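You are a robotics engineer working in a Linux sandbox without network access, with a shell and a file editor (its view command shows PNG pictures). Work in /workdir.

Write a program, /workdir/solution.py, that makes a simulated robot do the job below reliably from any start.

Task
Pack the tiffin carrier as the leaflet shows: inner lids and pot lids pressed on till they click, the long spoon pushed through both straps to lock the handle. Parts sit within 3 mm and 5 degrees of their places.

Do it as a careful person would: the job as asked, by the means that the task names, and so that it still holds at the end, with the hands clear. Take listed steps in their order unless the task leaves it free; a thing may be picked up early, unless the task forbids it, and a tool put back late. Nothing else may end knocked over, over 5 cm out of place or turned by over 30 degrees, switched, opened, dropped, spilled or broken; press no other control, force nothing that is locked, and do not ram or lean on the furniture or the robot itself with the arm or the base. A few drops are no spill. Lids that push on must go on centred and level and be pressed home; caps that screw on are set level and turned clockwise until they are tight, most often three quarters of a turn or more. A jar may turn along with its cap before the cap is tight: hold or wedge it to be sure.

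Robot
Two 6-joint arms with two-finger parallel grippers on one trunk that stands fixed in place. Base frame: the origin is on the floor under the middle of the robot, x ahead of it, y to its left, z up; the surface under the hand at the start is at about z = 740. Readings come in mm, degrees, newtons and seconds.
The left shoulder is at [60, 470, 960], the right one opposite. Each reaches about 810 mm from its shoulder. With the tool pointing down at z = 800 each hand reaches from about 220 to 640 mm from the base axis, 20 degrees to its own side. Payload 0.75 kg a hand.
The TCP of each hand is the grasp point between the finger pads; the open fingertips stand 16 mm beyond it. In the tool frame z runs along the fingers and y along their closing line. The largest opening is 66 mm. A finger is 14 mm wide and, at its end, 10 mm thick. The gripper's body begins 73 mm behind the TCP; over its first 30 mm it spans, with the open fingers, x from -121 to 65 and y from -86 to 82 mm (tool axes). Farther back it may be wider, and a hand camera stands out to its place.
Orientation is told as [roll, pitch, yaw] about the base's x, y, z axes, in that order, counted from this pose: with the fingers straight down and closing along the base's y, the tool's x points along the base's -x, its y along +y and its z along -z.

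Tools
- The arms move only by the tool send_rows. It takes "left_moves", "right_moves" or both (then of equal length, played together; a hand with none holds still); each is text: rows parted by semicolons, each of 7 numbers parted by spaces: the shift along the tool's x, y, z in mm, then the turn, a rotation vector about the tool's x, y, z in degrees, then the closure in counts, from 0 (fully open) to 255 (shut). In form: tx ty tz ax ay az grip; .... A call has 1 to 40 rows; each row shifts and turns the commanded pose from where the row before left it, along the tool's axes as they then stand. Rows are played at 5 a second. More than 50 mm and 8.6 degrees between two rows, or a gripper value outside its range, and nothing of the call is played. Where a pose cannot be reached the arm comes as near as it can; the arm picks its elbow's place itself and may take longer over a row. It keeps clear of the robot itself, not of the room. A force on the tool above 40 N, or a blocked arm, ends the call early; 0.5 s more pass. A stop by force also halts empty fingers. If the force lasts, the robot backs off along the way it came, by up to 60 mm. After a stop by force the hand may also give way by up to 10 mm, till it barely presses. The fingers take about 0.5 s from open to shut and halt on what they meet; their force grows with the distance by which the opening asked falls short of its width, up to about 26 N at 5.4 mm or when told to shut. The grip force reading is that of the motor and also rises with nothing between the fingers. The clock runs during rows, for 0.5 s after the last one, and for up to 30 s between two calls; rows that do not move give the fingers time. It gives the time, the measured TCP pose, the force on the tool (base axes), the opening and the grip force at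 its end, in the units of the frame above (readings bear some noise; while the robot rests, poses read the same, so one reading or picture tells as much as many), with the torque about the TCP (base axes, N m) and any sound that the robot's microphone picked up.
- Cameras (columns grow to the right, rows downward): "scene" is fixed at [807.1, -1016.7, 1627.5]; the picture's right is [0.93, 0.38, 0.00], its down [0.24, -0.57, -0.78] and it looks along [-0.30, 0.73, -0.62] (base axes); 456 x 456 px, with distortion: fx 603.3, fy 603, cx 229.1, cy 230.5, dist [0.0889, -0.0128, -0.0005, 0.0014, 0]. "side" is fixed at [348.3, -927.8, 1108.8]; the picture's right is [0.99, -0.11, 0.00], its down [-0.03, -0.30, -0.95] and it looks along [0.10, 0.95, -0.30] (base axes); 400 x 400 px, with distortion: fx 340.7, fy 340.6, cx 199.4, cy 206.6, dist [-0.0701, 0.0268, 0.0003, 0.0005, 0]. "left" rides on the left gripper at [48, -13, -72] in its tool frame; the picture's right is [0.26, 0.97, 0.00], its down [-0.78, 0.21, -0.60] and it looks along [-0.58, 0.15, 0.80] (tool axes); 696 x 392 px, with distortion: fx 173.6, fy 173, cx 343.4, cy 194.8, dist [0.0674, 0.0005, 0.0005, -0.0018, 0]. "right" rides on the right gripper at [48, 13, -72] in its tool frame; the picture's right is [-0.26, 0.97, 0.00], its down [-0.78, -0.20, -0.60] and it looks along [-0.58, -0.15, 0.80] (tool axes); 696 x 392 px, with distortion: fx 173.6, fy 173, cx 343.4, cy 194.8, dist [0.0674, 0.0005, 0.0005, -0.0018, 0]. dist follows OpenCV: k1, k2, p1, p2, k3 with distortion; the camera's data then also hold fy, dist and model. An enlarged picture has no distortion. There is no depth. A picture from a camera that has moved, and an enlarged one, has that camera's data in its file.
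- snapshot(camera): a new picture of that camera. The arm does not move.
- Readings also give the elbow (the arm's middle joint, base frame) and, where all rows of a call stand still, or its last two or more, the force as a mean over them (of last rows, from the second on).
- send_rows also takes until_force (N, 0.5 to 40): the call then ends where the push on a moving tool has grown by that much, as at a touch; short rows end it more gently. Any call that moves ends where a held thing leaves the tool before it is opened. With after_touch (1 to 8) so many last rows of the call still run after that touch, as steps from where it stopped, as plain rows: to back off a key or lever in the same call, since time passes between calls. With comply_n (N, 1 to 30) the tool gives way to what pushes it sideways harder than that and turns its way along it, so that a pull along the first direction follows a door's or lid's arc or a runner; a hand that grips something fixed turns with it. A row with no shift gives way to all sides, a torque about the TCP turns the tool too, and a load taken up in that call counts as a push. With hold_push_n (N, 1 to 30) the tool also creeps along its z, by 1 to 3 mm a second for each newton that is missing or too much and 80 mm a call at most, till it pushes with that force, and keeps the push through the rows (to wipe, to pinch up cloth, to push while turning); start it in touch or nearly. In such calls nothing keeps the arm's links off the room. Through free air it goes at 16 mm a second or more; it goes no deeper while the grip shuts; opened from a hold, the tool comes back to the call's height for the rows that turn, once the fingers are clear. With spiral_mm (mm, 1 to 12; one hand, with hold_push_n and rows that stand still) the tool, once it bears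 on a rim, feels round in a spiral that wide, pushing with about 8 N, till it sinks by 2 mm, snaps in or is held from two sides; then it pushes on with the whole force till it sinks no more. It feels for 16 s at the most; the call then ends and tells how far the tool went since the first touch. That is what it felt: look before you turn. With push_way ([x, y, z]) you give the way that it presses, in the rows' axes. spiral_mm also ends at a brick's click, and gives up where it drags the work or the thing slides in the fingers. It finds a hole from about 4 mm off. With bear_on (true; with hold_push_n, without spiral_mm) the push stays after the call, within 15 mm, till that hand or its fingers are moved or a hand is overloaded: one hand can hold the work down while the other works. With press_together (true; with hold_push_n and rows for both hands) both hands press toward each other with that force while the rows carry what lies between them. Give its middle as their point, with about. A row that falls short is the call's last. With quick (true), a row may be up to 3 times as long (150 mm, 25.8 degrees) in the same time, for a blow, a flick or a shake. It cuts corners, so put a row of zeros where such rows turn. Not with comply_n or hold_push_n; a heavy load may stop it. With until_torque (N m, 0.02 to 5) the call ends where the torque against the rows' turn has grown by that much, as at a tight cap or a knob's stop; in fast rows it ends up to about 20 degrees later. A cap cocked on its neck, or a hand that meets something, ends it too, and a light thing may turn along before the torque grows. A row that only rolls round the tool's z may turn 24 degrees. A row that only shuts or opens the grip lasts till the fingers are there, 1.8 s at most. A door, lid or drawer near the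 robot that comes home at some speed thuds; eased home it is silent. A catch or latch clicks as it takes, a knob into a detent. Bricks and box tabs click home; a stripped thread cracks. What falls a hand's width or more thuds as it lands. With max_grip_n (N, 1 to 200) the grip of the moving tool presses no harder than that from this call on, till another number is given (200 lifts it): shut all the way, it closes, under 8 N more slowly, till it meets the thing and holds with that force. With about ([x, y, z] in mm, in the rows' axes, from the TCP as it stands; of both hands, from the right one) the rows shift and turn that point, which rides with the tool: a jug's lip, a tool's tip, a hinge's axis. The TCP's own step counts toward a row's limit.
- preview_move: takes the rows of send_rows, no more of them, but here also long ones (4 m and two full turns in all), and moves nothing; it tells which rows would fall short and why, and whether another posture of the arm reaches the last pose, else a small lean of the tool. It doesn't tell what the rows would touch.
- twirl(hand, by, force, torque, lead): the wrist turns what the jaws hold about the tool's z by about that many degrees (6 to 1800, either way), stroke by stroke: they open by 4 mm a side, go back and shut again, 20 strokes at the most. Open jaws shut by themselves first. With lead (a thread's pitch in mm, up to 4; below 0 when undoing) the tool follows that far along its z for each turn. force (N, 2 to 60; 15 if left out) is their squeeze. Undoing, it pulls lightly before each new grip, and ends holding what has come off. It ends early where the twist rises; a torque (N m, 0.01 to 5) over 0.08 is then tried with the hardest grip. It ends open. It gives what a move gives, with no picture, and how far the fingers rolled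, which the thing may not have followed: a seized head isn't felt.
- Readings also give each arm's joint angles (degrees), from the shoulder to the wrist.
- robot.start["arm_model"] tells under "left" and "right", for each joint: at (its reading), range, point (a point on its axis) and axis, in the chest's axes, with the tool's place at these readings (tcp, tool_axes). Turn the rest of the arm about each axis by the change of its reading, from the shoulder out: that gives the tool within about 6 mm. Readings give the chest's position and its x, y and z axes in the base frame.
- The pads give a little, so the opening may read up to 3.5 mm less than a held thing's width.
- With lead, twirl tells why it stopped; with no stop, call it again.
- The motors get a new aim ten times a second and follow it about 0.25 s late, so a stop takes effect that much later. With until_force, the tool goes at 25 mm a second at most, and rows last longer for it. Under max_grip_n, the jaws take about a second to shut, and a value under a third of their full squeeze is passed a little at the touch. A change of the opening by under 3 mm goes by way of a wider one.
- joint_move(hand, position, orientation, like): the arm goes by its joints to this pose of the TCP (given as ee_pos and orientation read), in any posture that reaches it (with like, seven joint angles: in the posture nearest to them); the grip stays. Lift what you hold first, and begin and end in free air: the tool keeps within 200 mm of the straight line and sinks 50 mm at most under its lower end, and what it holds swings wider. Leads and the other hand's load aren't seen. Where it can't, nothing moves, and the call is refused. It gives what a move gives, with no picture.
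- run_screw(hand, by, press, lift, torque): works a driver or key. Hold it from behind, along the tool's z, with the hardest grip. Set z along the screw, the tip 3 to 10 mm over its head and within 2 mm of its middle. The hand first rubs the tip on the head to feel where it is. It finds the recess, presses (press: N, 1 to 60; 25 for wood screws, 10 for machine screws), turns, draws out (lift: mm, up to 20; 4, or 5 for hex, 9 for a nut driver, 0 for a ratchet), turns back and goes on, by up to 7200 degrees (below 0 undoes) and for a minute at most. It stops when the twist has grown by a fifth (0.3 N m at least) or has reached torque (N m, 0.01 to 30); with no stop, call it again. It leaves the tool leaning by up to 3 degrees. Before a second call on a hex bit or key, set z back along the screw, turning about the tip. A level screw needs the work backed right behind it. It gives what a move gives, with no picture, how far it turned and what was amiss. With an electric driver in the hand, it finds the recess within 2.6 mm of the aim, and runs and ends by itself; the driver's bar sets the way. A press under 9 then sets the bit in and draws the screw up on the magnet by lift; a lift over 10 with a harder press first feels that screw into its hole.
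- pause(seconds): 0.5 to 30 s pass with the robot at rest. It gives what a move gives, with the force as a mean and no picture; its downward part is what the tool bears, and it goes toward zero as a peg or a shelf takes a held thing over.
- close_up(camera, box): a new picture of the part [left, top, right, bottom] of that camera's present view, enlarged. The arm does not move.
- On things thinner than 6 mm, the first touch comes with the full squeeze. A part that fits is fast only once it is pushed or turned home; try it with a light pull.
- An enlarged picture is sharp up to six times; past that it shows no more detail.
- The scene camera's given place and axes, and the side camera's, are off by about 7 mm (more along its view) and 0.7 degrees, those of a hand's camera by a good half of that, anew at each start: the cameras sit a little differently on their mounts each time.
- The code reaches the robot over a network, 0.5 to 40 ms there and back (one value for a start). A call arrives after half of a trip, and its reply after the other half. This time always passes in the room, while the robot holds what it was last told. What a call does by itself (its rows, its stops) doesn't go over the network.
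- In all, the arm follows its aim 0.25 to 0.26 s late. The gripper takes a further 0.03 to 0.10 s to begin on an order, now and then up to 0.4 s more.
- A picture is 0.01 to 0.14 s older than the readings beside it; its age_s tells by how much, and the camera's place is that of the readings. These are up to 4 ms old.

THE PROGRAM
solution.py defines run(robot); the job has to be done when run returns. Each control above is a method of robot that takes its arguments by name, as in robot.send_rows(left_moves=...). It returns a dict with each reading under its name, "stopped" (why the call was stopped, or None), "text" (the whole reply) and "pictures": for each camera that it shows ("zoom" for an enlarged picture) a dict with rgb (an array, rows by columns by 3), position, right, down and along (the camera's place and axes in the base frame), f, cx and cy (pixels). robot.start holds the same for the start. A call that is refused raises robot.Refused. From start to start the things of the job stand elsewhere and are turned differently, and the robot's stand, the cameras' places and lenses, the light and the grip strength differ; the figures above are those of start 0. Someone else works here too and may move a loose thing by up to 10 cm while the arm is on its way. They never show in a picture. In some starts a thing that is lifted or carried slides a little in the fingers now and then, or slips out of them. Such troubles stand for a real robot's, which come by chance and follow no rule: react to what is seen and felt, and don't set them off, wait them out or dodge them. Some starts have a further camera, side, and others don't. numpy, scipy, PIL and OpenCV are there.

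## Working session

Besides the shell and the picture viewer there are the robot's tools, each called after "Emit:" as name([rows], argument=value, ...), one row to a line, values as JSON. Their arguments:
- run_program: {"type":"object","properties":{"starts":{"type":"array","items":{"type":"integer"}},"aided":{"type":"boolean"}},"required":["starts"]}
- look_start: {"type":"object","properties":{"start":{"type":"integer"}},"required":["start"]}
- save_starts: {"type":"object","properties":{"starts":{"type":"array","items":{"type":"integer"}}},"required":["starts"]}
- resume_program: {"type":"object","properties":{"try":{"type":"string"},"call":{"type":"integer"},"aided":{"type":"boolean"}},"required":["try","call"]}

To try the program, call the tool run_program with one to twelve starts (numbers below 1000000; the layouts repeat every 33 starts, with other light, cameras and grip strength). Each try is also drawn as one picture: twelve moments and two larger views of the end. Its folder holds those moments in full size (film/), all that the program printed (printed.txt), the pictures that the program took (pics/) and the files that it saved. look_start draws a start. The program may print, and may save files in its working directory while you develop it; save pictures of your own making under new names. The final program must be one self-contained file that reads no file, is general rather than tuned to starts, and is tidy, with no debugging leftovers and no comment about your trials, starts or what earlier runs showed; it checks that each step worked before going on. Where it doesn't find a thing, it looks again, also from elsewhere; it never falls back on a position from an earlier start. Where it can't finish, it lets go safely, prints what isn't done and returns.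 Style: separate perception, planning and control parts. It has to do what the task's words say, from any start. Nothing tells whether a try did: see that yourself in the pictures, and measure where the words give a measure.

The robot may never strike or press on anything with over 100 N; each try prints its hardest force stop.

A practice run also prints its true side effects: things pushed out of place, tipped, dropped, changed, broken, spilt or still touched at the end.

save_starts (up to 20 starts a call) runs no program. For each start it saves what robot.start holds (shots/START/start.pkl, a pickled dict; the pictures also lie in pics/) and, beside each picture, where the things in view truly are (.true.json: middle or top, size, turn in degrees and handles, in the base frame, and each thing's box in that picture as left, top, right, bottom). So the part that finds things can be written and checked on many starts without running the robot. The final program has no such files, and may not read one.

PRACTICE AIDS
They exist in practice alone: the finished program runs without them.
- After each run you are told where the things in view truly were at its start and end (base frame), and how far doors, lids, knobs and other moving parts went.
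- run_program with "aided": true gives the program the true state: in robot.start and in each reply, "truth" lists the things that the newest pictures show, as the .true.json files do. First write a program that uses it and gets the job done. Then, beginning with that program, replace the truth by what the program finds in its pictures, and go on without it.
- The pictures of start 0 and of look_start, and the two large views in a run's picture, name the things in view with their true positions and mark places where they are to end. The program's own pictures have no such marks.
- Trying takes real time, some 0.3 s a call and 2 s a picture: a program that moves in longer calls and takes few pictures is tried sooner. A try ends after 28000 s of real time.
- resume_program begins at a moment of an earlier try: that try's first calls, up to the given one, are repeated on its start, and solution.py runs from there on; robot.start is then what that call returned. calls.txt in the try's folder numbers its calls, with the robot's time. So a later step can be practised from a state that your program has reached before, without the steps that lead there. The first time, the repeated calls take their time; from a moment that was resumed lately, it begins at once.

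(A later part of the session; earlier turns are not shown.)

```bash
cd /workdir; cat src/d_finding.py
```

```text
# ======================================================================================
# Perception: finding the board and the things on it
# ======================================================================================

class Chart:
    """Views laid onto a level plane and merged, on a grid of x (rows) and y (columns)."""
    CELL = 2.0

    def __init__(self, views, low=(170, -640), high=(810, 640)):
        self.views, self.low = views, np.array(low, float)
        self.size = ((np.array(high) - low) / self.CELL).astype(int)
        self.grid = self.low + self.CELL * np.stack(np.indices(self.size), -1)

    def merge(self, z, measure):
        """The mean over the views of a measure of their colours, and how well each cell is seen."""
        total, weights = 0, 0
        plane = np.dstack([self.grid, np.full(self.size, z)]).astype(np.float32)
        for view in self.views:
            camera = view.camera()
            points = cv2.transform(plane, inv(camera)[:3])
            pixels = view.pixels(points).astype(np.float32)
            free = cv2.erode(cv2.remap(view.free(), pixels, None, cv2.INTER_NEAREST) * (points[..., 2] > 15), np.ones((5, 5)))
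            weight = free * (np.float32(camera[2, 3] - z) / np.sqrt(np.einsum("ijk,ijk->ij", points, points)))**3
            total, weights = total + weight * measure(view.colours(pixels)), weights + weight
        return total / (weights + 0.05), weights

    def edges(self, z):
        """Edges as complex numbers whose angle is twice that of their normal."""
        def doubled(lab):
            gx, gy = (cv2.Scharr(lab, cv2.CV_32F, *d) / 16 for d in ((0, 1), (1, 0)))
            square = ((gx + 1j * gy)**2).sum(2)
            return square / (np.abs(square) + 40)
        merged = self.merge(z, doubled)[0]
        return sum(k * cv2.GaussianBlur(part, (0, 0), 0.7) for k, part in ((1, merged.real), (1j, merged.imag)))

    def correlator(self, field):
        """A function that sums the field over weighted offsets, from every cell."""
        padded = [fft.next_fast_len(n + 110) for n in self.size]
        spectrum = fft.fft2(field.astype(np.complex64), padded)

        def correlate(offsets, weights):
            kernel = np.zeros(padded, np.complex64)
            np.add.at(kernel, tuple((offsets / self.CELL).round().astype(int).T), weights)
            return fft.ifft2(spectrum * fft.fft2(kernel).conj()).real[:self.size[0], :self.size[1]]
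        return correlate


def guess_board(views):
    """The pose of the board's top, roughly: the oblong that is blue inside and not around."""
    chart = Chart(views)
    blue, _ = chart.merge(BOARD_TOP, lambda lab: np.tanh(-(lab[..., 2] + 4) / 4))
    correlate, offsets = chart.correlator(blue), box(np.arange(-450, 451, 4), np.arange(-195, 196, 4), [0])[:, :2]
    beyond = (np.abs(offsets) - BOARD_HALF).max(1)
    best = []
    for yaw in rad(np.arange(-110, -69, 2.5)):
        score = correlate(offsets @ turn("z", -yaw)[:2, :2], np.select([beyond < -40, beyond < 0], [0.3, 1], -1))
        best.append((score.max(), yaw, chart.grid.reshape(-1, 2)[score.argmax()]))
    _, yaw, middle = max(best, key=lambda found: found[0])
    return shift(*middle, BOARD_TOP) @ turn("z", yaw)


def single(shape, start, spread, held=False):
    return Target([(shape, np.eye(4))], start, spread, held, pivot=(0, 0, shape.height / 2))


def calibrate(views):
    """Fits the arms' models to the fingers and the board; returns the board."""
    models = list({view.model.side: view.model for view in views}.values())
    fit(views, [Fingers()], unknowns=models, widths=(25, 12, 5, 2.5), search=False)
    board = single(SHAPES["board"], guess_board(views), [30, 30, 0, 0, 0, 2])
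    fit(views, [board, Fingers()], unknowns=[board, *models], widths=(35, 20, 10, 5, 2.5, 1.5), search=False)
    return board


def best_views(views, target, count):
    """The views that show most of a target, most finely."""
    def worth(view):
        points = target.edges(view, [])[:, :3]
        steepness = -unit(points) @ view.camera()[2, :3]
        return (view.f / norm(points, axis=1) * steepness**2).sum()
    return sorted(views, key=worth)[::-1][:count]


def beyond_board(board, place):
    """How far a place lies beyond the board's nearest edge, and the way outwards."""
    local = apply(inv(board), [place[0], place[1], BOARD_TOP])[:2]
    beyond = np.abs(local) - BOARD_HALF
    k = beyond.argmax()
    return beyond[k], board[:3, k] * np.sign(local[k])


def resting_poses(shape, board, place, yaw, level):
    """How a thing whose outline at that level is at a place may lie: on the board, its edge or the table."""
    beyond, out = beyond_board(board, place)
    flat = shift(*place, BOARD_TOP) @ turn("z", yaw)
    foot = shape.cloud[shape.cloud[:, 2] <= 4]
    reach = (foot @ flat[:3, :3].T @ out).max()
    poses = [flat] * int(beyond < 8) + [shift(z=TABLE_TOP - BOARD_TOP) @ flat] * int(beyond > reach - 8)
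    if -6 < beyond < reach + 8:
        tilt = np.arctan2(BOARD_TOP - TABLE_TOP, reach + max(beyond - 0.3 * level, 0))
        tilted = at(twist(np.r_[0, 0, 0, tilt * np.cross([0, 0, 1], out)]) @ flat, flat[:3, 3])
        poses.append(shift(*-level * np.sin(tilt) * out) @ shift(z=reach * np.sin(tilt) + TABLE_TOP - BOARD_TOP) @ tilted)
    return poses


def surface(views, target, points, others=()):
    """The median colour (Lab) of some points of a target, and how grainy it is there."""
    samples = []
    for view in views:
        seen = apply(target.in_camera(view), points)
        bodies = [body for other in others for body in other.bodies(view)]
        pixels = view.pixels(seen[view.shows(seen, bodies)])[None]
        if pixels.shape[1] > len(points) / 2:
            beside = [view.colours(pixels + step)[0, :, 0] for step in ([2, 0], [-2, 0], [0, 2], [0, -2])]
            colours = view.colours(pixels)[0]
            samples.append(np.median(np.c_[colours, np.abs(colours[:, 0] - np.mean(beside, 0))], axis=0))
    return np.median(samples, axis=0) if samples else np.zeros(4)


@dataclass
class Sought:
    """How many of a kind there are, the level of their outline, and where their colour is taken."""
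    count: int
    level: float
    spots: list
    fits: callable = lambda *colours: True


SOUGHT = {
    "tier": Sought(4, 53, [rings((8, 38), (16, 38), (24, 38))]),
    "carrier lid": Sought(1, 5, [rings((7, LID_HEIGHT)), rings((38, 10))], lambda knob, dome: knob[0] < 0.7 * dome[0]),
    "inner lid": Sought(2, 1, [rings((4, 17)), rings((25, 2), (40, 2))],
                        lambda knob, disc: knob[0] > 0.7 * disc[0] > 35 and norm(disc[1:3]) < 25),
    "frame": Sought(1, 2, []),
    "pot lid": Sought(2, 5, [rings((14, 6))], lambda disc: disc[1] < -12),
    "pot": Sought(2, 24, [rings((5, 17), (10, 17))], lambda filling: filling[2] > 8 and filling[1] > -12),
    "rest": Sought(1, 4, [box(span(-40, 40), [-12, 12], [4])], lambda wood: wood[1] > 3),
    "spoon": Sought(1, 0, [rings((6, -3)) + [SPOON_BOWL, 0, 0]], lambda bowl: bowl[0] > 40),
    "handle": Sought(1, 2, [box(span(-25, 25), [0], [HANDLE_GRIP]), box([-55, 55], span(-12, 12), [3])],
                     lambda grip, plate: grip[0] < min(50, 0.8 * plate[0])),
}
SPOON_LIFTS = SPOON_ON_REST[2, 3], SPOON_DEPTH - 2


@dataclass
class Sighting:
    pose: np.ndarray
    agreement: float
    colours: list


class Finder:
    """Looks for things in a set of views."""

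    def __init__(self, views, board, low=(200, -600), high=(790, 600)):
        self.views, self.board, self.chart = views, board, Chart(views, low, high)
        self.on_edges = lru_cache(maxsize=None)(lambda z: self.chart.correlator(self.chart.edges(z)))

    def outline_peaks(self, shape, level, z, taken, count):
        """The places and yaws at which a shape's outline best lies on the chart's edges."""
        rows = silhouette(shape.edges, shift(z=-1e4))
        rows = rows[np.abs(rows[:, 2] + 1e4 - level) < 7]
        points, normals = rows[:, :2], unit(rows[:, 4:2:-1] * [1, -1])
        round_one = np.ptp(norm(points, axis=1)) < 3
        yaws = [0.0] if round_one else np.arange(0, 2 * np.pi / shape.turns, 5 / shape.radius)
        scores = np.array([self.on_edges(z)(points @ R.T, (normals @ R.T @ [1, 1j])**2 / len(points))
                           for R in turn("z", yaws)[:, :2, :2]])
        score, peaks = scores.max(0), []
        for thing in taken:
            score[norm(self.chart.grid - thing.place[:2], axis=2) < 0.8 * thing.shape.cloud[:, 1].max()] = 0
        for _ in range(count):
            cell = np.unravel_index(score.argmax(), score.shape)
            peaks.append((score[cell], self.chart.grid[cell], yaws[scores[(slice(None), *cell)].argmax()]))
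            score[norm(self.chart.grid - self.chart.grid[cell], axis=2) < 20] = 0
        return peaks

    def examine(self, kind, start, leeway, others):
        """Fits a thing near a pose; its sighting finds no agreement unless it has the right colours."""
        target, sought = single(SHAPES[kind], start, leeway), SOUGHT[kind]
        views = best_views(self.views, target, 6)
        fit(views, [target], others)
        colours = [surface(views, target, spot, others) for spot in sought.spots]
        return Sighting(target.pose(), target.agreement * (target.seen > 40 and sought.fits(*colours)), colours)

    def find(self, kind, count, known):
        """Sightings of up to so many things of a kind beside the known ones, the surest first."""
        shape, level = SHAPES[kind], SOUGHT[kind].level
        taken = [thing for thing in known if (kind, thing.kind) != ("spoon", "rest")]
        others = [single(thing.shape, thing.pose, np.zeros(6)) for thing in known]
        peaks, tried, sightings = [], [], []
        for lift in SPOON_LIFTS if kind == "spoon" else (0, -7):
            peaks += [(*peak, max(lift, 0)) for peak in self.outline_peaks(shape, level, BOARD_TOP + level + lift, taken, count + 6)]
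        for score, place, yaw, lift in sorted(peaks, key=lambda peak: -peak[0]):
            if any(norm(place - other) < 10 for other in tried) or beyond_board(self.board, place)[0] > 70:
                continue
            if score < 0.12 or sum(s.agreement > 0.8 for s in sightings) >= count:
                break
            tried.append(place)
            spins = np.arange(6) * np.pi / 6 if kind == "frame" else [0]
            lean = 1 if beyond_board(self.board, place)[0] < -8 else 4
            leeway = shape.leeway(3, lean, lean, 10 if kind == "frame" else 3)
            sightings.append(max((self.examine(kind, shift(z=lift) @ T @ turn("z", spin), leeway, others) for spin in spins
                                  for T in resting_poses(shape, self.board, place, yaw, level)), key=lambda s: s.agreement))
        found = []
        for sighting in sorted(sightings, key=lambda s: -s.agreement):
            if sighting.agreement > 0.55 and all(norm((sighting.pose - s.pose)[:2, 3]) > 1.5 * shape.radius for s in found):
                found.append(sighting)
        return found[:count]


FILLINGS = {
    "tier": [("rasam tier", lambda c: c[1] - 0.3 * c[2]), ("dal tier", lambda c: c[2]),
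             ("rice tier", lambda c: c[3]), ("empty tier", lambda c: 0)],
    "pot": [("cashew pot", lambda c: c[0] - 1.5 * c[1] + 3 * c[3]), ("spice pot", lambda c: 0)],
}


def named(kind, sightings, known):
    """Things of the sightings; tiers and pots are told apart by what they hold: red, yellow, grainy or pale."""
    left, things = list(sightings), []
    for name, likeness in FILLINGS.get(kind, ()):
        if all(thing.name != name for thing in known):
            things.append(Thing(name, kind, left.pop(np.argmax([likeness(s.colours[0]) for s in left])).pose))
    return things + [Thing(kind, kind, sighting.pose) for sighting in left]


def follow(views, parts, start, spread, others, held=False, pivot=(0, 0, 0)):
    """The target of some parts, fitted near a start; if they don't show there, a second try looks farther."""
    def attempt(begin, scale):
        target = Target(parts, begin, scale * np.array(spread, float), held, pivot)
        fit(views, [target], others)
        return target

    near = attempt(start, 1)
    if near.found or near.seen < 20:
        return near
    far = attempt(attempt(start, 2.5).pose(), 1)
    return far if far.found and far.agreement > 0.7 else near


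class Table:
    """What is known of the board and the things. The carrier is the frame with all that is packed."""

    def __init__(self, board):
        self.board, self.things = board, []

    @property
    def frame(self):
        return called(self.things, "frame")

    def blockers(self, *apart):
        return [single(thing.shape, thing.pose, np.zeros(6)) for thing in self.things if thing not in apart]

    def take_stock(self, views, step):
        """Finds the carrier and all that is loose anew; the thing of the step at hand may be either.

        Returns the kinds of which some were not found.
        """
        finder, missing = Finder(views, self.board), []
        fast = any(thing.closed for thing in self.things if thing.name == step.closes)
        self.things = [thing for thing in self.things if thing.packed and (fast or thing.name != step.name)]
        if self.things:
            loose = self.find_on_carrier(finder, step)
            if not self.see_carrier(views, *loose).found:
                self.things = [thing for thing in self.things if thing not in loose]
                missing += [] if self.search_carrier(finder) else ["frame"]
                self.find_on_carrier(finder, step)
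        for kind, sought in SOUGHT.items():
            count = sought.count - sum(thing.kind == kind for thing in self.things)
            sightings = finder.find(kind, count, self.things) if count else []
            if len(sightings) < count:
                missing.append(kind)
            if len(sightings) == count or kind not in FILLINGS:
                self.things += named(kind, sightings, self.things)
        if "frame" not in missing and not self.frame.packed:
            flip = self.frame.pose[:3, 0] @ (SHOULDER["right"] - self.frame.place) < 0
            self.frame.pose, self.frame.packed = upright(self.frame.pose) @ turn("z", np.pi * flip), True
        return missing

    def find_on_carrier(self, finder, step):
        """Looks for a step's thing on or about its seat; returns it in a list if it is there."""
        if called(self.things, step.name):
            return []
        seat = self.frame.pose @ step.seat
        starts = [seat, *(shift(z=4) @ seat @ twist([0, 0, 0, *rad(5) * way]) for way in ring(1, 0, 4))]
        if step.kind == "handle":
            starts = [seat, shift(z=STRAP_TOP - step.seat[2, 3]) @ seat]
        best = max((finder.examine(step.kind, start, SHAPES[step.kind].leeway(4, 3, 3, 3), self.blockers()) for start in starts),
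                   key=lambda sighting: sighting.agreement)
        found = [Thing(step.name, step.kind, best.pose, packed=True)] if best.agreement > 0.6 else []
        self.things += found
        return found

    def refine(self, views):
        """Fits the arms' models again, together with all the things."""
        models = list({view.model.side: view.model for view in views}.values())
        targets = [single(thing.shape, thing.pose, [2, 2, 0.5, 0.5, 0.5, 1]) for thing in self.things]
        board = single(SHAPES["board"], self.board, [3, 3, 0, 0, 0, 0.5])
        fit(views, [*targets, board, Fingers()], unknowns=[*targets, board, *models], widths=(2.5, 1.5), search=False)
        self.board = board.pose()
        for thing, target in zip(self.things, targets):
            thing.pose = target.pose()

    def move_carrier(self, T):
        change = T @ inv(self.frame.pose)
        for thing in self.things:
            if thing.packed:
                thing.pose = change @ thing.pose

    def carrier_parts(self, *apart):
        return [(thing.shape, inv(self.frame.pose) @ thing.pose) for thing in self.things if thing.packed and thing not in apart]

    def see_carrier(self, views, *apart, doubt=3.0):
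        """Brings the carrier's pose up to date, as this hand sees it, without the help of the things `apart`."""
        top = UP * max(thing.place[2] - self.frame.place[2] + thing.shape.height * (thing is not self.frame)
                       for thing in self.things if thing.packed)
        others = self.blockers(*(thing for thing in self.things if thing.packed and thing not in apart))
        start = self.frame.pose
        if doubt > 1:
            start = at(upright(start), [*apply(start, top)[:2], BOARD_TOP])
        target = follow(views, self.carrier_parts(*apart), start, doubt * np.array([1, 1, 0.7, 0.1, 0.1, 0.5]), others, pivot=top)
        if target.found:
            self.move_carrier(target.pose())
        return target

    def search_carrier(self, finder):
        """Looks for the carrier all over the board, by its topmost rim."""
        parts = self.carrier_parts()
        shape, part = max((p for p in parts if p[0] in (SHAPES["frame"], SHAPES["tier"])), key=lambda p: p[1][2, 3])
        level = SOUGHT["tier" if shape is SHAPES["tier"] else "frame"].level
        for _, place, _ in finder.outline_peaks(shape, level, BOARD_TOP + part[2, 3] + level, [], 4):
            targets = [Target(parts, shift(*place, BOARD_TOP) @ turn("z", yaw_of(self.frame.pose) + swing), [3, 3, 1, 0.3, 0.3, 6])
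                       for swing in rad([0, 15, -15, 30, -30])]
            views = best_views(finder.views, targets[0], 5)
            for target in targets:
                fit(views, [target])
            best = max(targets, key=lambda target: target.agreement)
            if best.found:
                self.move_carrier(best.pose())
                return True
        return False

    def see(self, views, thing, sideways, height, lean):
        """Brings a thing's pose up to date, given how far off it may be; returns its target."""
        target = follow(views, [(thing.shape, np.eye(4))], thing.pose, thing.shape.leeway(sideways, height, lean, 2),
                        self.blockers(thing), pivot=thing.shape.height * UP / 2)
        if target.found:
            thing.pose = target.pose()
        return target

    def gone(self, view, near, reach):
        """The loose things near a place that are well in a view but do not show."""
        gone = []
        for thing in self.things:
            if not thing.packed and norm((thing.place - near)[:2]) < reach + thing.shape.radius:
                target = single(thing.shape, thing.pose, [2.5, 2.5, 1.5, 1, 1, 1])
                fit([view], [target], self.blockers(thing))
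                if target.seen > 0.6 * len(silhouette(thing.shape.edges, target.in_camera(view))) and target.agreement < 0.35:
                    gone.append(thing)
        return gone
```

```bash
cd /workdir; cat src/e_planning.py
```

```text
# ======================================================================================
# Planning
# ======================================================================================

JOINT_LOW = rad([-120, -95, 36, -120, 18, -163])
JOINT_HIGH = rad([120, 67, 165, 120, 118, 163])
AMPLE, ROUTE_ROOM = 14.0, 24.0
CRUISE = BOARD_TOP + 42
UNREACHABLE, ROOMY_PICK, GOOD_PLAN, FINE_PLAN = -99.0, 8.0, 15.0, 23.0
BETWEEN_ARMS = np.array([350.0, 0.0, BOARD_TOP])


def joint_margin(side, poses):
    """How far inside their limits the joints stay, in degrees."""
    q = inverse(side, poses)
    return deg(np.minimum(q - JOINT_LOW, JOINT_HIGH - q)).min(-1)


def nearest_to_hulls(poses, cloud, hulls, limit):
    """For each pose of the hulls, the distance to the cloud, up to a limit."""
    nearest = np.full(len(poses), limit)
    corners = np.concatenate([hull.corners for hull in hulls])
    low, high = corners.min(0) - limit, corners.max(0) + limit
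    middles = poses[:, :3, :3] @ ((low + high) / 2) + poses[:, :3, 3]
    reach = norm(high - low) / 2
    cloud = cloud[((cloud > middles.min(0) - reach) & (cloud < middles.max(0) + reach)).all(1)]
    local = (cloud.astype(np.float32) - poses[:, None, :3, 3].astype(np.float32)) @ poses[:, :3, :3].astype(np.float32)
    which, index = np.nonzero(((local > low) & (local < high)).all(2))
    if len(which):
        np.minimum.at(nearest, which, np.min([hull.distance(local[which, index]) for hull in hulls], axis=0))
    return nearest


def least(poses, hulls, way=(0, 0, 1)):
    """For each pose of the hulls, their least coordinate along a way."""
    corners = np.concatenate([hull.corners for hull in hulls])
    return (np.array(way) @ poses[:, :3, :3] @ corners.T).min(1) + poses[:, :3, 3] @ way


def surroundings(board):
    """Points that fence off the leaflet behind the board, the basin beside it and the robot's stand."""
    length, depth = BOARD_HALF
    behind = box(span(-length - 40, length + 40, 14), [depth + 28], span(-10, 270, 14))
    behind[:, 1] += 0.4 * (behind[:, 2] + 10)
    beside = box(span(-length - 160, -length - 25, 14), span(-depth, depth + 100, 14), [75])
    return np.r_[apply(board, np.r_[behind, beside]), box([110, 150], span(-600, 600, 20), [833])]


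class Room:
    """Answers how much room a hand, and what it holds, has among the things."""

    def __init__(self, things, board, touched=None):
        self.cloud = np.concatenate([thing.cloud() for thing in things if thing is not touched] + [surroundings(board)])
        self.all = self.cloud if touched is None else np.concatenate([self.cloud, touched.cloud()])
        self.board = board
        self.tall = self.cloud[self.cloud[:, 2] > BOARD_TOP + 80][::3]
        self.wall = max(board[1, 3] + BOARD_HALF[0] + 215, SHOULDER["left"][1] + 95)

    def for_hand(self, side, poses, opening, limit=AMPLE, slack=0.0):
        """Clearance at each pose; the fingers may touch the thing that is to be touched."""
        room = np.full(len(poses), UNREACHABLE)
        ok = joint_margin(side, poses) > -slack
        if ok.any():
            T, fingers, body = poses[ok], [jaws_hull(round(opening))], body_hulls(side)
            on_board = (np.abs(apply(inv(self.board), T[:, :3, 3])[:, :2]) < BOARD_HALF - 12).all(1)
            room[ok] = np.min([nearest_to_hulls(T, self.cloud, fingers, limit), nearest_to_hulls(T, self.all, body, limit),
                               least(T, body) - BOARD_TOP, 8 * (least(T, fingers) - np.where(on_board, BOARD_TOP, TABLE_TOP)),
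                               least(T, body, (0, -1, 0)) + self.wall, self.for_forearm(side, T)], axis=0)
        return room

    def for_forearm(self, side, poses):
        wrist, elbow = wrist_of(poses)[:, None], elbow_of(side, inverse(side, poses))[:, None]
        f = np.clip(((self.tall - wrist) * (elbow - wrist)).sum(2) / FOREARM**2, 0, 1)
        nearest = norm(self.tall - wrist - f[..., None] * (elbow - wrist), axis=2).min(1)
        return np.minimum(nearest, self.wall - np.maximum(wrist, elbow)[:, 0, 1]) - 45

    def for_thing(self, shape, poses, limit=AMPLE):
        return nearest_to_hulls(poses, self.cloud, shape.hulls, limit)


def merit(side, room, poses):
    """Rates ways (last axis) by their least clearance and by how easy they are on the arm."""
    q = inverse(side, poses)
    strain = np.maximum(0, 62 - deg(q[..., 2])).max(-1) / 8 + np.maximum(0, 35 - deg(q[..., 4])).max(-1) / 8
    tightest = room.min(-1)
    return np.where(tightest > -1, 6 * np.log(np.maximum(tightest, -1) + 1.3) - strain - 0.4 * q[..., -1, 5]**2, UNREACHABLE)


BACK_OFF, LIFT, ENTRY = 80.0, 60.0, 130.0
FROM_ABOVE = np.outer([LIFT + 10, 40, 20, 0], [0, 0, 1])


def entry_ways(step, frame):
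    """The ways of a thing to its seat, as shifts from the seat in the base frame.

    The spoon comes along the straps' line. All else comes from the side, the handle from where both straps
    show past it, and then down.
    """
    along, across = upright(frame)[:3, :2].T
    if step.kind == "spoon":
        return [np.outer([175, 130, 80, 40, 0], along)]
    rise = {"tier": 20, "carrier lid": 18, "inner lid": 38, "pot": 64, "pot lid": 44, "handle": 42}[step.kind]
    rise = max(rise, 70 - step.seat[2, 3])
    starts = [ENTRY * across] if step.kind != "handle" else [40 * along + 55 * across, 40 * along - 55 * across]
    return [np.r_[np.outer([1, 0.8, 0.63, 0.48, 0.35, 0.23, 0.11, 0], sign * start) + rise * UP, np.outer([0.6, 0.3, 0], rise * UP)]
            for start in starts for sign in (-1, 1)]


def shifted(poses, way):
    """Each pose moved by each shift of a way, or of a way of its own."""
    out = np.repeat(poses[:, None], np.shape(way)[-2], axis=1)
    out[..., :3, 3] += way
    return out


@dataclass
class Options:
    """A hand's poses for each turn of a thing, with their ratings and the ways that lead to them."""
    poses: np.ndarray
    ratings: np.ndarray
    ways: np.ndarray


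def pick_options(room, side, lying_at, shape, grasp):
    """Options to take a thing from the table: in along the fingers, and out upwards."""
    grasped = lying_at @ shape.symmetries() @ grasp.pose
    ways = -np.array([BACK_OFF, 45, 20, 0])[:, None] * grasped[:, None, :3, 2]
    poses = np.concatenate([shifted(grasped, FROM_ABOVE[:2]), shifted(grasped, ways)], axis=1)
    clearance = room.for_hand(side, poses.reshape(-1, 4, 4), grasp.open_to).reshape(poses.shape[:2])
    return Options(grasped, merit(side, clearance, poses), ways)


def place_options(room, side, seat, shape, hold, opening, ways):
    """Options to bring a thing to a seat; the hold is the tool's pose in the thing's axes."""
    seated = seat @ shape.symmetries() @ hold
    ratings = []
    for way in ways:
        poses = shifted(seated, way)
        clearance = room.for_hand(side, poses.reshape(-1, 4, 4), opening).reshape(poses.shape[:2])
        crowding = AMPLE - room.for_thing(shape, shifted(seat[None], way[:1])[0])[0]
        ratings.append(merit(side, clearance, poses) - crowding / 2)
    return Options(seated, np.max(ratings, axis=0), np.array(ways)[np.argmax(ratings, axis=0)])


@dataclass
class Plan:
    """Takes a thing to a seat with one hand; `pick` and `place` are the tool's poses."""
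    rating: float = UNREACHABLE
    side: str = None
    grasp: Grasp = None
    pick: np.ndarray = None
    pick_way: np.ndarray = None
    place: np.ndarray = None
    place_way: np.ndarray = None


@dataclass
class Transfer:
    """Takes a thing to a spot on the board, or without one to its seat."""
    thing: Thing
    plan: Plan
    spot: np.ndarray = None


def best_plan(picks, places):
    """The best match of pick options, keyed by (side, grasp), with the options that `places` gives for these."""
    best = Plan()
    for (side, grasp), pick in picks.items():
        if pick.ratings.max() > UNREACHABLE / 2:
            place = places(side, grasp)
            swing = np.abs(inverse(side, pick.poses)[:, None, 5] - inverse(side, place.poses)[None, :, 5])
            weaker, stronger = (f(pick.ratings[:, None], place.ratings) for f in (np.minimum, np.maximum))
            total = np.where(weaker > UNREACHABLE / 2, 1.2 * weaker + 0.8 * stronger - grasp.cost - 0.5 * swing, UNREACHABLE)
            i, j = np.unravel_index(total.argmax(), total.shape)
            if total[i, j] > best.rating:
                best = Plan(total[i, j], side, grasp, pick.poses[i], pick.ways[i], place.poses[j], place.ways[j])
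    return best


class Planner:
    """Plans the transfers of one thing among the others as they lie; a (side, grasp) that was `tried` is rated lower."""

    def __init__(self, things, board, thing, tried=()):
        self.others, self.board, self.thing = [other for other in things if other is not thing], board, thing
        self.room, self.tried = Room(things, board, thing), tried
        self.holds = list(itertools.product(SHOULDER, thing.shape.grasps))

    def picks(self, lying_at):
        thing = replace(self.thing, pose=lying_at)
        room = Room(self.others + [thing], self.board, thing)
        return {(side, grasp): pick_options(room, side, lying_at, thing.shape, grasp) for side, grasp in self.holds}

    def picks_in_carrier(self, ways):
        return {(side, grasp): place_options(self.room, side, self.thing.pose, self.thing.shape, grasp.pose,
                                             grasp.free_at + 3, ways) for side, grasp in self.holds}

    def places(self, seat, ways):
        @lru_cache(maxsize=None)
        def options(side, grasp):
            found = place_options(self.room, side, seat, self.thing.shape, grasp.pose, grasp.free_at, ways)
            return replace(found, ratings=found.ratings - 2 * self.tried.count((side, grasp)))
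        return options

    def free_spots(self, near, count, apart=55):
        """Poses on the board with room around them, spread out and close to a place."""
        half = BOARD_HALF - self.thing.shape.radius - 10
        spots = apply(self.board, box(span(-half[0], half[0], 10), span(-half[1], half[1], 10), [0]))
        clutter = cKDTree(np.concatenate([other.cloud()[:, :2] for other in self.others]))
        gaps = clutter.query(spots[:, :2])[0] - self.thing.shape.radius
        for other in self.others:
            gaps[norm((spots - other.place)[:, :2], axis=1) < other.shape.cloud[:, 1].max()] = 0
        worth, chosen = np.where(gaps > 12, 3 * np.minimum(gaps, 25) - norm(spots - near, axis=1), -np.inf), []
        while len(chosen) < count and np.isfinite(worth.max()):
            chosen.append(spots[worth.argmax()])
            worth[norm(spots - chosen[-1], axis=1) < apart] = -np.inf
        lift = -self.thing.shape.cloud[:, 2].min()
        return [shift(*spot + lift * UP) @ turn("z", yaw_of(self.thing.pose)) for spot in chosen]

    def relay(self, later, onward):
        """The best stop on the board, rated by the worse of the two transfers.

        `later` is the planner for the second transfer, and `onward` gives its place options.
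        """
        picks, best = self.picks(self.thing.pose), Transfer(self.thing, Plan())
        for spot in self.free_spots(BETWEEN_ARMS, 12, 28) + self.free_spots(called(self.others, "frame").place, 8):
            first = best_plan(picks, self.places(spot, [FROM_ABOVE]))
            if first.rating > best.plan.rating:
                first.rating = min(first.rating, best_plan(later.picks(spot), onward).rating)
                best = max(best, Transfer(self.thing, first, spot), key=lambda transfer: transfer.plan.rating)
            if best.plan.rating > FINE_PLAN:
                break
        return best

    def spot_for(self, side, grasp, hand):
        """A transfer of the held thing to a safe spot: the spoon's rest, or a free one close by."""
        rests = [other.pose @ T @ SPOON_ON_REST for other in self.others for T in other.shape.symmetries()
                 if (self.thing.kind, other.kind) == ("spoon", "rest")]
        here = {(side, grasp): Options(hand[None], np.zeros(1), [None])}
        for spots in (rests, self.free_spots(self.thing.place, 16)):
            transfers = [Transfer(self.thing, best_plan(here, self.places(spot, [FROM_ABOVE])), spot) for spot in spots]
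            if any(transfer.plan.side for transfer in transfers):
                return max(transfers, key=lambda transfer: transfer.plan.rating)
        return None


def seat_of(step, things):
    """A step's seat. A lid goes where its vessel is; all else halves the stray of the tier that it goes into."""
    frame, seat = called(things, "frame").pose, step.seat.copy()
    packed = {thing.name: thing for thing in things if thing.packed}
    if step.closes in packed and not packed[step.closes].closed:
        seat[:2, 3] = apply(inv(frame), packed[step.closes].place)[:2]
    elif step.into in packed:
        seat[:2, 3] += 0.5 * apply(inv(frame), packed[step.into].place)[:2]
    return frame @ seat


def thing_for(step, things):
    """Of like things, the one nearest to the frame goes first."""
    fitting = [thing for thing in things if not thing.packed and thing.name in (step.name, step.kind)]
    return min(fitting, key=lambda thing: norm(thing.place - called(things, "frame").place), default=None)


def to_seat(planner, step, things):
    return planner.places(seat_of(step, things), entry_ways(step, called(things, "frame").pose))


def clearing(things, board, steps):
    """The transfer to a free spot of a thing that the growing stack would put out of reach, if there is one."""
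    foreseen = [replace(thing) for thing in things]
    for step in steps:
        thing = thing_for(step, foreseen)
        if thing is None:
            continue
        if step is not steps[0] and norm((thing.place - called(things, "frame").place)[:2]) < 260:
            later = Planner(foreseen, board, thing)
            if max(pick.ratings.max() for pick in later.picks(thing.pose).values()) < ROOMY_PICK:
                transfer = Planner(things, board, things[foreseen.index(thing)]).relay(later, to_seat(later, step, foreseen))
                if transfer.plan.rating > GOOD_PLAN:
                    return transfer
        thing.pose, thing.packed = seat_of(step, foreseen), True
    return None


def transfer_for(step, thing, things, board, tried):
    """The next transfer of a step's thing: to its seat, or to a spot from which it gets there more safely."""
    planner = Planner(things, board, thing, tried)
    onward = to_seat(planner, step, things)
    if thing.packed:
        return Transfer(thing, best_plan(planner.picks_in_carrier(entry_ways(step, called(things, "frame").pose)), onward))
    direct = Transfer(thing, best_plan(planner.picks(thing.pose), onward))
    if direct.plan.rating < GOOD_PLAN:
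        relay = planner.relay(planner, onward)
        if relay.plan.rating > direct.plan.rating + 4:
            return relay
    return direct


class Router:
    """Finds a clear way between two tool poses by growing two trees of moves towards each other.

    An empty hand moves by its joints. A `load` (a shape and its pose in the tool's axes) is kept
    level: the hand only shifts and turns about the vertical.
    """

    def __init__(self, room, side, A, B, opening, load=None):
        self.room, self.side, self.opening, self.load = room, side, opening, load
        self.random, self.slack = np.random.default_rng(0), 2 - min(joint_margin(side, A), 0)
        if load is None:
            self.scale = np.array([500, 500, 400, 200, 200, 100.0])
            self.ends = inverse(side, np.array([A, B])) * self.scale
            self.low, self.high = JOINT_LOW * self.scale, JOINT_HIGH * self.scale
        else:
            x, y, z, w = Rotation.from_matrix(B[:3, :3] @ A[:3, :3].T).as_quat()
            change = inverse(side, B) - inverse(side, A)
            expected = change[0] - change[5] - 0.5 * change[3]
            swing = expected + wrap(2 * np.arctan2(z, w) - expected)
            self.attitudes = A, turn("z", -swing) @ B
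            self.ends = np.array([[*A[:3, 3], 0, 0], [*B[:3, 3], 120 * swing, 30]])
            self.low = self.ends.min(0) - [150, 150, 0, 120, 0]
            self.high = self.ends.max(0) + [100, 150, 150, 120, 0]
        self.end_rooms = self.clearance(self.poses(self.ends))

    def poses(self, states):
        if self.load is None:
            return forward(self.side, states / self.scale)
        T = turn("z", states[:, 3] / 120) @ blend(*self.attitudes, states[:, 4] / 30)
        T[:, :3, 3] = states[:, :3]
        return T

    def clearance(self, poses):
        rooms = [self.room.for_hand(self.side, poses, self.opening, ROUTE_ROOM, self.slack), poses[:, 2, 3] - CRUISE - FINGERTIP]
        if self.load is not None:
            shape, carried = self.load[0], poses @ self.load[1]
            rooms += [self.room.for_thing(shape, carried, ROUTE_ROOM), least(carried, shape.hulls) - CRUISE]
        return np.min(rooms, axis=0)

    def stretch(self, a, b):
        """The states from a towards b, as far as they are clear, and whether they reach b."""
        states = np.linspace(a, b, int(norm(b - a) / 16) + 2)
        away = norm(states[:, None] - self.ends, axis=2)
        needed = np.minimum(ROUTE_ROOM, (self.end_rooms + 0.12 * away).min(1)) - 2
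        for i in range(1, len(states), 10):
            blocked = self.clearance(self.poses(states[i:i + 10])) < needed[i:i + 10]
            if blocked.any():
                return states[:i + blocked.argmax()], False
        return states, True

    def search(self):
        trees = [[[end]] for end in self.ends]
        for attempt in range(400):
            near = self.ends[0] + self.random.random() * (self.ends[1] - self.ends[0])
            aim = near + self.random.normal(size=len(near)) * min(60 + 4 * attempt, 250)
            aim = self.ends[1] if attempt == 0 else np.clip(aim, self.low, self.high)
            branches = {}
            for k in (attempt % 2, 1 - attempt % 2):
                branch = min(trees[k], key=lambda path: norm(path[-1] - aim))
                states, arrived = self.stretch(branch[-1], aim)
                aim = states[-1] if arrived else states[max(len(states) - 2, 0)]
                branches[k] = branch + [aim]
                trees[k].append(branches[k])
            if arrived:
                return branches[0] + branches[1][::-1][1:]
        return None

    def shorten(self, path):
        for _ in range(30 * (len(path) > 2)):
            along = np.r_[0, np.cumsum(norm(np.diff(path, axis=0), axis=1) + 1e-6)]
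            cut = np.sort(np.clip(self.random.uniform(-0.15, 1.15, 2), 0, 1)) * along[-1]
            a, b = (np.array([np.interp(s, along, c) for c in np.transpose(path)]) for s in cut)
            if ((along > cut[0]) & (along < cut[1])).any() and self.stretch(a, b)[1]:
                path = ([p for p, s in zip(path, along) if s < cut[0]] + [a, b]
                        + [p for p, s in zip(path, along) if s > cut[1]])
        return path

    def route(self):
        """The tool's poses along the way, or None if there is none."""
        path = self.search() if self.end_rooms.min() > UNREACHABLE else None
        if path is None:
            return None
        path = self.shorten(path)
        return self.poses(np.concatenate([np.linspace(a, b, int(norm(b - a) / 10) + 2)[1:]
                                          for a, b in zip(path[:-1], path[1:])]))
```

```bash
cd /workdir; cat src/f_control.py; cat dev/logger.py
```

```text
# ======================================================================================
# Control: one arm
# ======================================================================================

class Mishap(Exception):
    """Something did not go as planned."""


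class Link:
    """The robot, with its newest readings and the sounds since they were last cleared."""

    def __init__(self, robot):
        self.robot, self.readings, self.sounds = robot, robot.start, ""

    def play(self, side, rows):
        try:
            self.readings = self.robot.send_rows(**{side + "_moves": ";".join(rows)})
        except self.robot.Refused as refusal:
            raise Mishap(f"a move was refused ({refusal})")
        self.sounds += str(self.readings.get("heard") or "")
        return self.readings["stopped"]

    def picture(self, side, box):
        return self.robot.close_up(camera=side, box=[int(edge) for edge in box])["pictures"]["zoom"]

    def tool(self, side):
        attitude = Rotation.from_euler("xyz", self.readings[side + "_orientation"], degrees=True).as_matrix()
        return pose(attitude @ DOWN[:3, :3], self.readings[side + "_ee_pos"])


def paced(keys, speed):
    """One pose a row along a path, at no more than `speed` mm a row, and slowly at its ends and corners."""
    poses = densify(keys, 1.0, rad(0.3))
    steps = np.diff(poses[:, :3, 3], axis=0)
    turns = np.arccos(np.clip((np.einsum("nij,nij->n", poses[1:, :3, :3], poses[:-1, :3, :3]) - 1) / 2, -1, 1))
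    lengths = np.maximum(np.maximum(norm(steps, axis=1), 280 * turns), 1e-6)
    along = np.r_[0, np.cumsum(lengths)]
    limits = np.full(len(along), float(speed))
    limits[[0, -1]] = min(4, speed)
    real = np.nonzero(norm(steps, axis=1) > 0.05)[0]
    kinks = norm(np.diff(unit(steps[real]), axis=0), axis=1)
    limits[real[1:]] = np.clip(6 / (kinks + 1e-6), min(4, speed), speed)
    speeds = np.sqrt((limits**2 + 14 * np.abs(along[:, None] - along)).min(1))
    times = np.r_[0, np.cumsum(2 * lengths / (speeds[1:] + speeds[:-1]))]
    count = max(1, int(np.ceil(times[-1] - 0.01)))
    return poses[np.minimum(np.searchsorted(times, np.arange(1, count + 1) * times[-1] / count - 1e-9), len(times) - 1)]


class Arm:
    """Moves one hand to true poses, making up for its soft joints' sag and play, and takes its pictures."""
    PLAY = rad([0.15, 0.7, 0.45, 0.15, 0.2, 0.15])
    STIFFNESS = deg([2000, 4500, 2300, 900, 1200, 300])

    def __init__(self, link, side):
        self.link, self.side, self.lens = link, side, link.robot.start["pictures"][side]
        self.model = ArmModel(side, inv(link.tool(side)) @ camera_pose(self.lens))
        self.command, self.sag, self.lead, self.closure = self.joints, np.zeros(6), np.zeros(6), 0
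        self.aimed = self.joints

    @property
    def joints(self):
        return inverse(self.side, self.link.tool(self.side))

    @property
    def pose(self):
        return self.model.tool(self.joints)

    @property
    def width(self):
        return self.link.readings[self.side + "_grip_width"]

    def send(self, commands):
        poses = forward(self.side, np.array([self.command, *commands]))
        steps = [untwist(inv(A) @ B) for A, B in zip(poses[:-1], poses[1:])]
        rows = [" ".join(f"{v:.4f}" for v in (*step[:3], *deg(step[3:]))) + f" {self.closure}" for step in steps]
        for first in range(0, len(rows), 40):
            stopped = self.link.play(self.side, rows[first:first + 40])
            if stopped:
                self.command = self.aimed = self.joints
                raise Mishap(stopped)
            self.command = commands[min(first + 40, len(rows)) - 1]

    def drive(self, path):
        """Runs through joint angles, leading each joint by its play in the way that it turns."""
        commands = []
        for q in path:
            change = q - self.aimed
            self.lead = self.lead + np.clip(np.abs(change) / rad(0.12), 0, 1) * (np.sign(change) * self.PLAY - self.lead)
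            self.aimed = q
            commands.append(q + self.lead + self.sag)
        self.send(commands)

    def move(self, *poses, speed=32):
        """Moves through free air, and learns from where the hand ends how the joints sag."""
        self.aimed = begun = self.joints
        self.lead = np.clip(self.command - begun - self.sag, -self.PLAY, self.PLAY)
        self.sag = self.command - begun - self.lead
        self.drive(self.model.joints(paced([self.pose, *poses], speed)))
        turned = np.abs(self.joints - begun)
        gain = np.select([turned > rad(3), turned > rad(0.15)], [0.8, 0.4], 0.25)
        self.sag = self.sag + gain * (self.aimed - self.joints)

    def glide(self, goal, way, distances):
        """Closes in on a pose by short moves, each of which mends the sideways error of the last."""
        for distance in distances:
            self.move(shift(*way * distance) @ goal, speed=4)

    def bear(self, goal, force=0.0):
        """Goes to a pose while in touch with something, and bears down on it with a force (N)."""
        q = self.model.joints(goal)
        aim = q - force * jacobian(self.side, q, goal[:3, 3])[2] / self.STIFFNESS
        size = separation(forward(self.side, aim), forward(self.side, self.aimed))[0]
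        self.drive(np.linspace(self.aimed, aim, int(size / 2.5) + 2)[1:])

    def sink(self, goal, height):
        """Goes down to a pose from a height over it, unless the hand is held up; returns the height that is left."""
        for aim in np.arange(height, -6, -6):
            self.bear(shift(z=aim) @ goal)
            if self.pose[2, 3] - goal[2, 3] > aim + 5:
                break
        return self.pose[2, 3] - goal[2, 3]

    def grip(self, opening):
        self.closure = int(round(np.interp(opening, [0, 10, 17, 33, 49, 66], [255, 220, 190, 128, 64, 0])))
        self.send([self.command])

    def snap(self, points=None):
        """A picture, enlarged on some points as far as they allow."""
        size = np.array(self.lens["rgb"].shape[1::-1])
        low, high = np.zeros(2), size
        if points is not None:
            seen = apply(inv(self.pose @ self.model.mount()), points)
            seen = seen[(seen[:, 2] > 20) & (np.abs(seen[:, :2]) < [1.7, 1.05] * seen[:, 2:]).all(1)]
            if len(seen):
                lens = np.array([[self.lens["f"], 0, self.lens["cx"]], [0, self.lens["fy"], self.lens["cy"]], [0, 0, 1]])
                pixels = cv2.projectPoints(seen, np.zeros(3), np.zeros(3), lens, np.array(self.lens["dist"], float))[0][:, 0]
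                half = size / 2 * np.clip(((np.ptp(pixels, axis=0) + 26) / size).max(), 0.25, 1)
                middle = np.clip((pixels.min(0) + pixels.max(0)) / 2, half, size - half)
                low, high = middle - half, middle + half
        return self.link.picture(self.side, [*low, *high])

    def look(self, points=None):
        return View(self.snap(points), self.model, max(self.width, 0))


# ---------------- development log ----------------
import pickle,time,traceback
np.set_printoptions(linewidth=220,suppress=True,precision=1)
LOG=open('log.txt','w'); EV=[]; G={'truth':{},'n':0,'pics':0}
def say(*a):
    print('[%d %.0f]'%(G['n'],G['job'].link.readings['t']),*a,file=LOG,flush=True)
def f1(v): return '('+' '.join('%.1f'%x for x in np.ravel(v))+')'
def tru(thing,near=None):
    c=[t for t in G.get('now') or [] if NAME.get(t['name'],t['name']) in (thing.name,thing.kind)]
    if not c: return None
    ref=thing.place if near is None else near
    t=min(c,key=lambda t:norm(np.array(t['centre'])-ref)); p=np.array(t['centre'],float)
    if thing.kind=='frame': p[2]=750
    elif thing.kind!='spoon': p[2]-=thing.shape.height/2
    return p,t
def mid(thing,T=None):
    T=thing.pose if T is None else T
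    if thing.kind=='frame': return T[:3,3]
    return T[:3,3] if thing.kind=='spoon' else apply(T,[0,0,thing.shape.height/2])-[0,0,thing.shape.height/2]
def wrapm(cls,name,before=None,after=None):
    old=getattr(cls,name)
    def new(self,*a,**k):
        if before: before(self,*a,**k)
        r=old(self,*a,**k)
        if after:
            try: after(self,r,*a,**k)
            except Exception: say('logger',traceback.format_exc()[-300:])
        return r
    setattr(cls,name,new)
def _picture(self,side,box):
    r=self.robot.close_up(camera=side,box=[int(e) for e in box]); G['n']+=1; G['pics']+=1; p=r['pictures']['zoom']; p['index']=G['pics']
    if r.get('truth'): G['now']=r['truth']
    EV.append(('pic',G['n'],dict({k:v for k,v in p.items() if k!='rgb'},cam=side,truth=r.get('truth'),read={k:v for k,v in self.readings.items() if k not in('pictures','text','truth')})))
    return p
Link.picture=_picture
def _play(self,r,side,rows):
    G['n']+=1
    if r or self.readings.get('heard'): say('   !!',r,self.readings.get('heard'))
wrapm(Link,'play',after=_play)
def _vinit(self,r,picture,*a): self.index=picture['index']
wrapm(View,'__init__',after=_vinit)
_follow=follow
def follow(views,parts,start,spread,others,held=False,pivot=(0,0,0)):
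    t=_follow(views,parts,start,spread,others,held,pivot); T=t.pose() if t.found else None
    nm={id(v):k for k,v in SHAPES.items()}
    EV.append(('follow',G['n'],dict(views=[(v.index,v.opening) for v in views],parts=[(nm[id(s)],p) for s,p in parts],start=start,spread=spread,held=held,pivot=pivot,out=T,err={v.model.side:(v.model.error.copy(),v.model.told_mount) for v in views},others=[([(nm[id(s)],p) for s,p in o.parts],o.pose(),o.held) for o in others],step=G['job'].steps[0].name)))
    G.setdefault('fits',[]).append('%s%d/%d'%('' if T is not None else 'FAIL',t.seen,100*t.agreement)); return t
_fit=fit
def fit(views,targets,*a,**k):
    G['lastfit']=targets[0]; return _fit(views,targets,*a,**k)
def fits(): return ' '.join(G.pop('fits',[])[-6:])
def _survey(j,r):
    say('survey missing',r,'board',f1(j.table.board[:2,3]),*[h[0]+f1(deg(a.model.error[:6]))+f1(a.model.error[9:12]) for h,a in j.arms.items()])
    say('   ',' '.join('%s%s%s'%(t.name,f1(t.place),'^%d'%deg(lean_of(t.pose)) if lean_of(t.pose)>.04 else '') for t in j.table.things))
wrapm(Job,'survey',after=_survey)
def _pick0(j,thing,plan): say('== pick',thing.name,plan.side,'rating %.0f'%plan.rating,'tilt %.0f'%deg(lean_of(plan.pick@DOWN)),'heading %.0f>%.0f'%(deg(yaw_of(plan.pick@DOWN)),deg(yaw_of(plan.place@DOWN))),'again'*thing.packed); G['was']=thing.pose.copy()
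def _hinit(h,r,arm,thing,grasp):
    s=replace(thing.shape,samples=360).symmetries()@grasp.pose; e=min((untwist(inv(T)@inv(h.inside)) for T in s),key=lambda e:norm(e[3:]))
    say('   grasp: seen-survey',f1(thing.place-G['was'][:3,3]),'tool err',f1(e[:3]),'width',arm.width,fits()); G['in0']=h.inside
wrapm(Job,'approach',before=_pick0); wrapm(Hold,'__init__',after=_hinit)
def inhand(h):
    d=untwist(inv(G['in0'])@h.inside); G['in0']=h.inside; t=tru(h.thing,h.pose[:3,3])
    return 'hand'+f1(d[:3])+f1(deg(d[3:]))+' lean %.1f'%deg(lean_of(h.pose))+('/%s'%t[1].get('tilt') if t else '')
wrapm(Job,'lift',after=lambda j,r: say('   lifted',inhand(j.hold),'w',j.hold.arm.width,fits()))
def _align(j,r,place,doubt=3):
    step=j.step; h=j.hold; fr=j.table.frame; rel=mid(h.thing,h.pose)-j.seat[:3,3]; ref=j.vessel if j.vessel and not j.vessel.closed else fr; a,b=tru(h.thing,h.pose[:3,3]),tru(ref); s=''
    if a and b:
        true=a[0]-np.r_[b[0][:2],750+step.seat[2,3]]-(0 if ref is not fr else upright(fr.pose)[:3,:3]@(inv(fr.pose)@j.seat)[:3,3]*[1,1,0]); s='ERR'+f1(rel-true)
    say('   align rel',f1(rel),s,inhand(h),'fr',f1(fr.place),'%.1f %.1f'%(deg(lean_of(fr.pose)),deg(yaw_of(fr.pose))),fits())
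wrapm(Job,'align',after=_align)
def _bear(a,r,goal,force=0): say('     bear %.0f'%force,f1(a.pose[:3,3]-goal[:3,3]),'F',f1(a.link.readings[a.side+'_force']))
wrapm(Arm,'bear',after=_bear)
def _glide(a,r,goal,way,d): say('     glide',f1(a.pose[:3,3]-goal[:3,3]-way*d[-1]))
wrapm(Arm,'glide',after=_glide)
def _send0(a,commands): G['cmd']=(a,commands[-1],commands[0])
def _send(a,r,commands):
    d=separation(forward(a.side,a.command),forward(a.side,a.joints))[0]
    if d>G.get('lagmax',18): G['lagmax']=d; say('     lag %.0f'%d,f1(deg(a.joints)),f1(deg(a.command-a.joints)))
wrapm(Arm,'send',before=_send0,after=_send)
_see=Table.see
def see(t,views,thing,*a):
    r=_see(t,views,thing,*a); G['seen']=thing.pose.copy(); return r
Table.see=see
def _inspect(j,r,t,arm):
    a,b=tru(t),tru(j.table.frame); fr=j.table.frame.pose; s=''; step=j.step; off=inv(fr@step.seat)@G['seen'] if t.kind!='inner lid' else np.eye(4)
    if a and b: s='TRUE'+f1(upright(fr)[:3,:3].T@(a[0]-b[0])-step.seat[:3,3])+' tilt %s frame %s %s'%(a[1].get('tilt'),f1(b[0][:2]),b[1]['yaw'])
    say('   inspect',r,f1(off[:3,3]),'%.1f'%deg(lean_of(off)),s,fits())
wrapm(Job,'sits',after=_inspect)
wrapm(Job,'put_down',before=lambda j,spot,plan: say('   put down at',f1(spot[:3,3])))
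def _minit(m,r,text):
    say('   MISHAP',text,fits(),*(('q',f1(deg(G['cmd'][0].joints)),'first',f1(deg(G['cmd'][2])),'last',f1(deg(G['cmd'][1])),'F',f1(G['job'].link.readings[G['cmd'][0].side+'_force'])) if 'stopped' in text else ())); G['mis']=G.get('mis',0)+1
    if G['mis']>5: raise RuntimeError('too many mishaps')
Mishap.__init__=lambda self,text:(Exception.__init__(self,text),_minit(self,None,text))[0]
wrapm(Job,'__init__',after=lambda j,r,robot: G.update(job=j))
_run=run
def run(robot):
    try: _run(robot)
    except RuntimeError: pass
    except Exception: print(traceback.format_exc()[-700:])
    finally: pickle.dump(EV,open('events.pkl','wb')); say('end cpu %.0f'%time.process_time())
```

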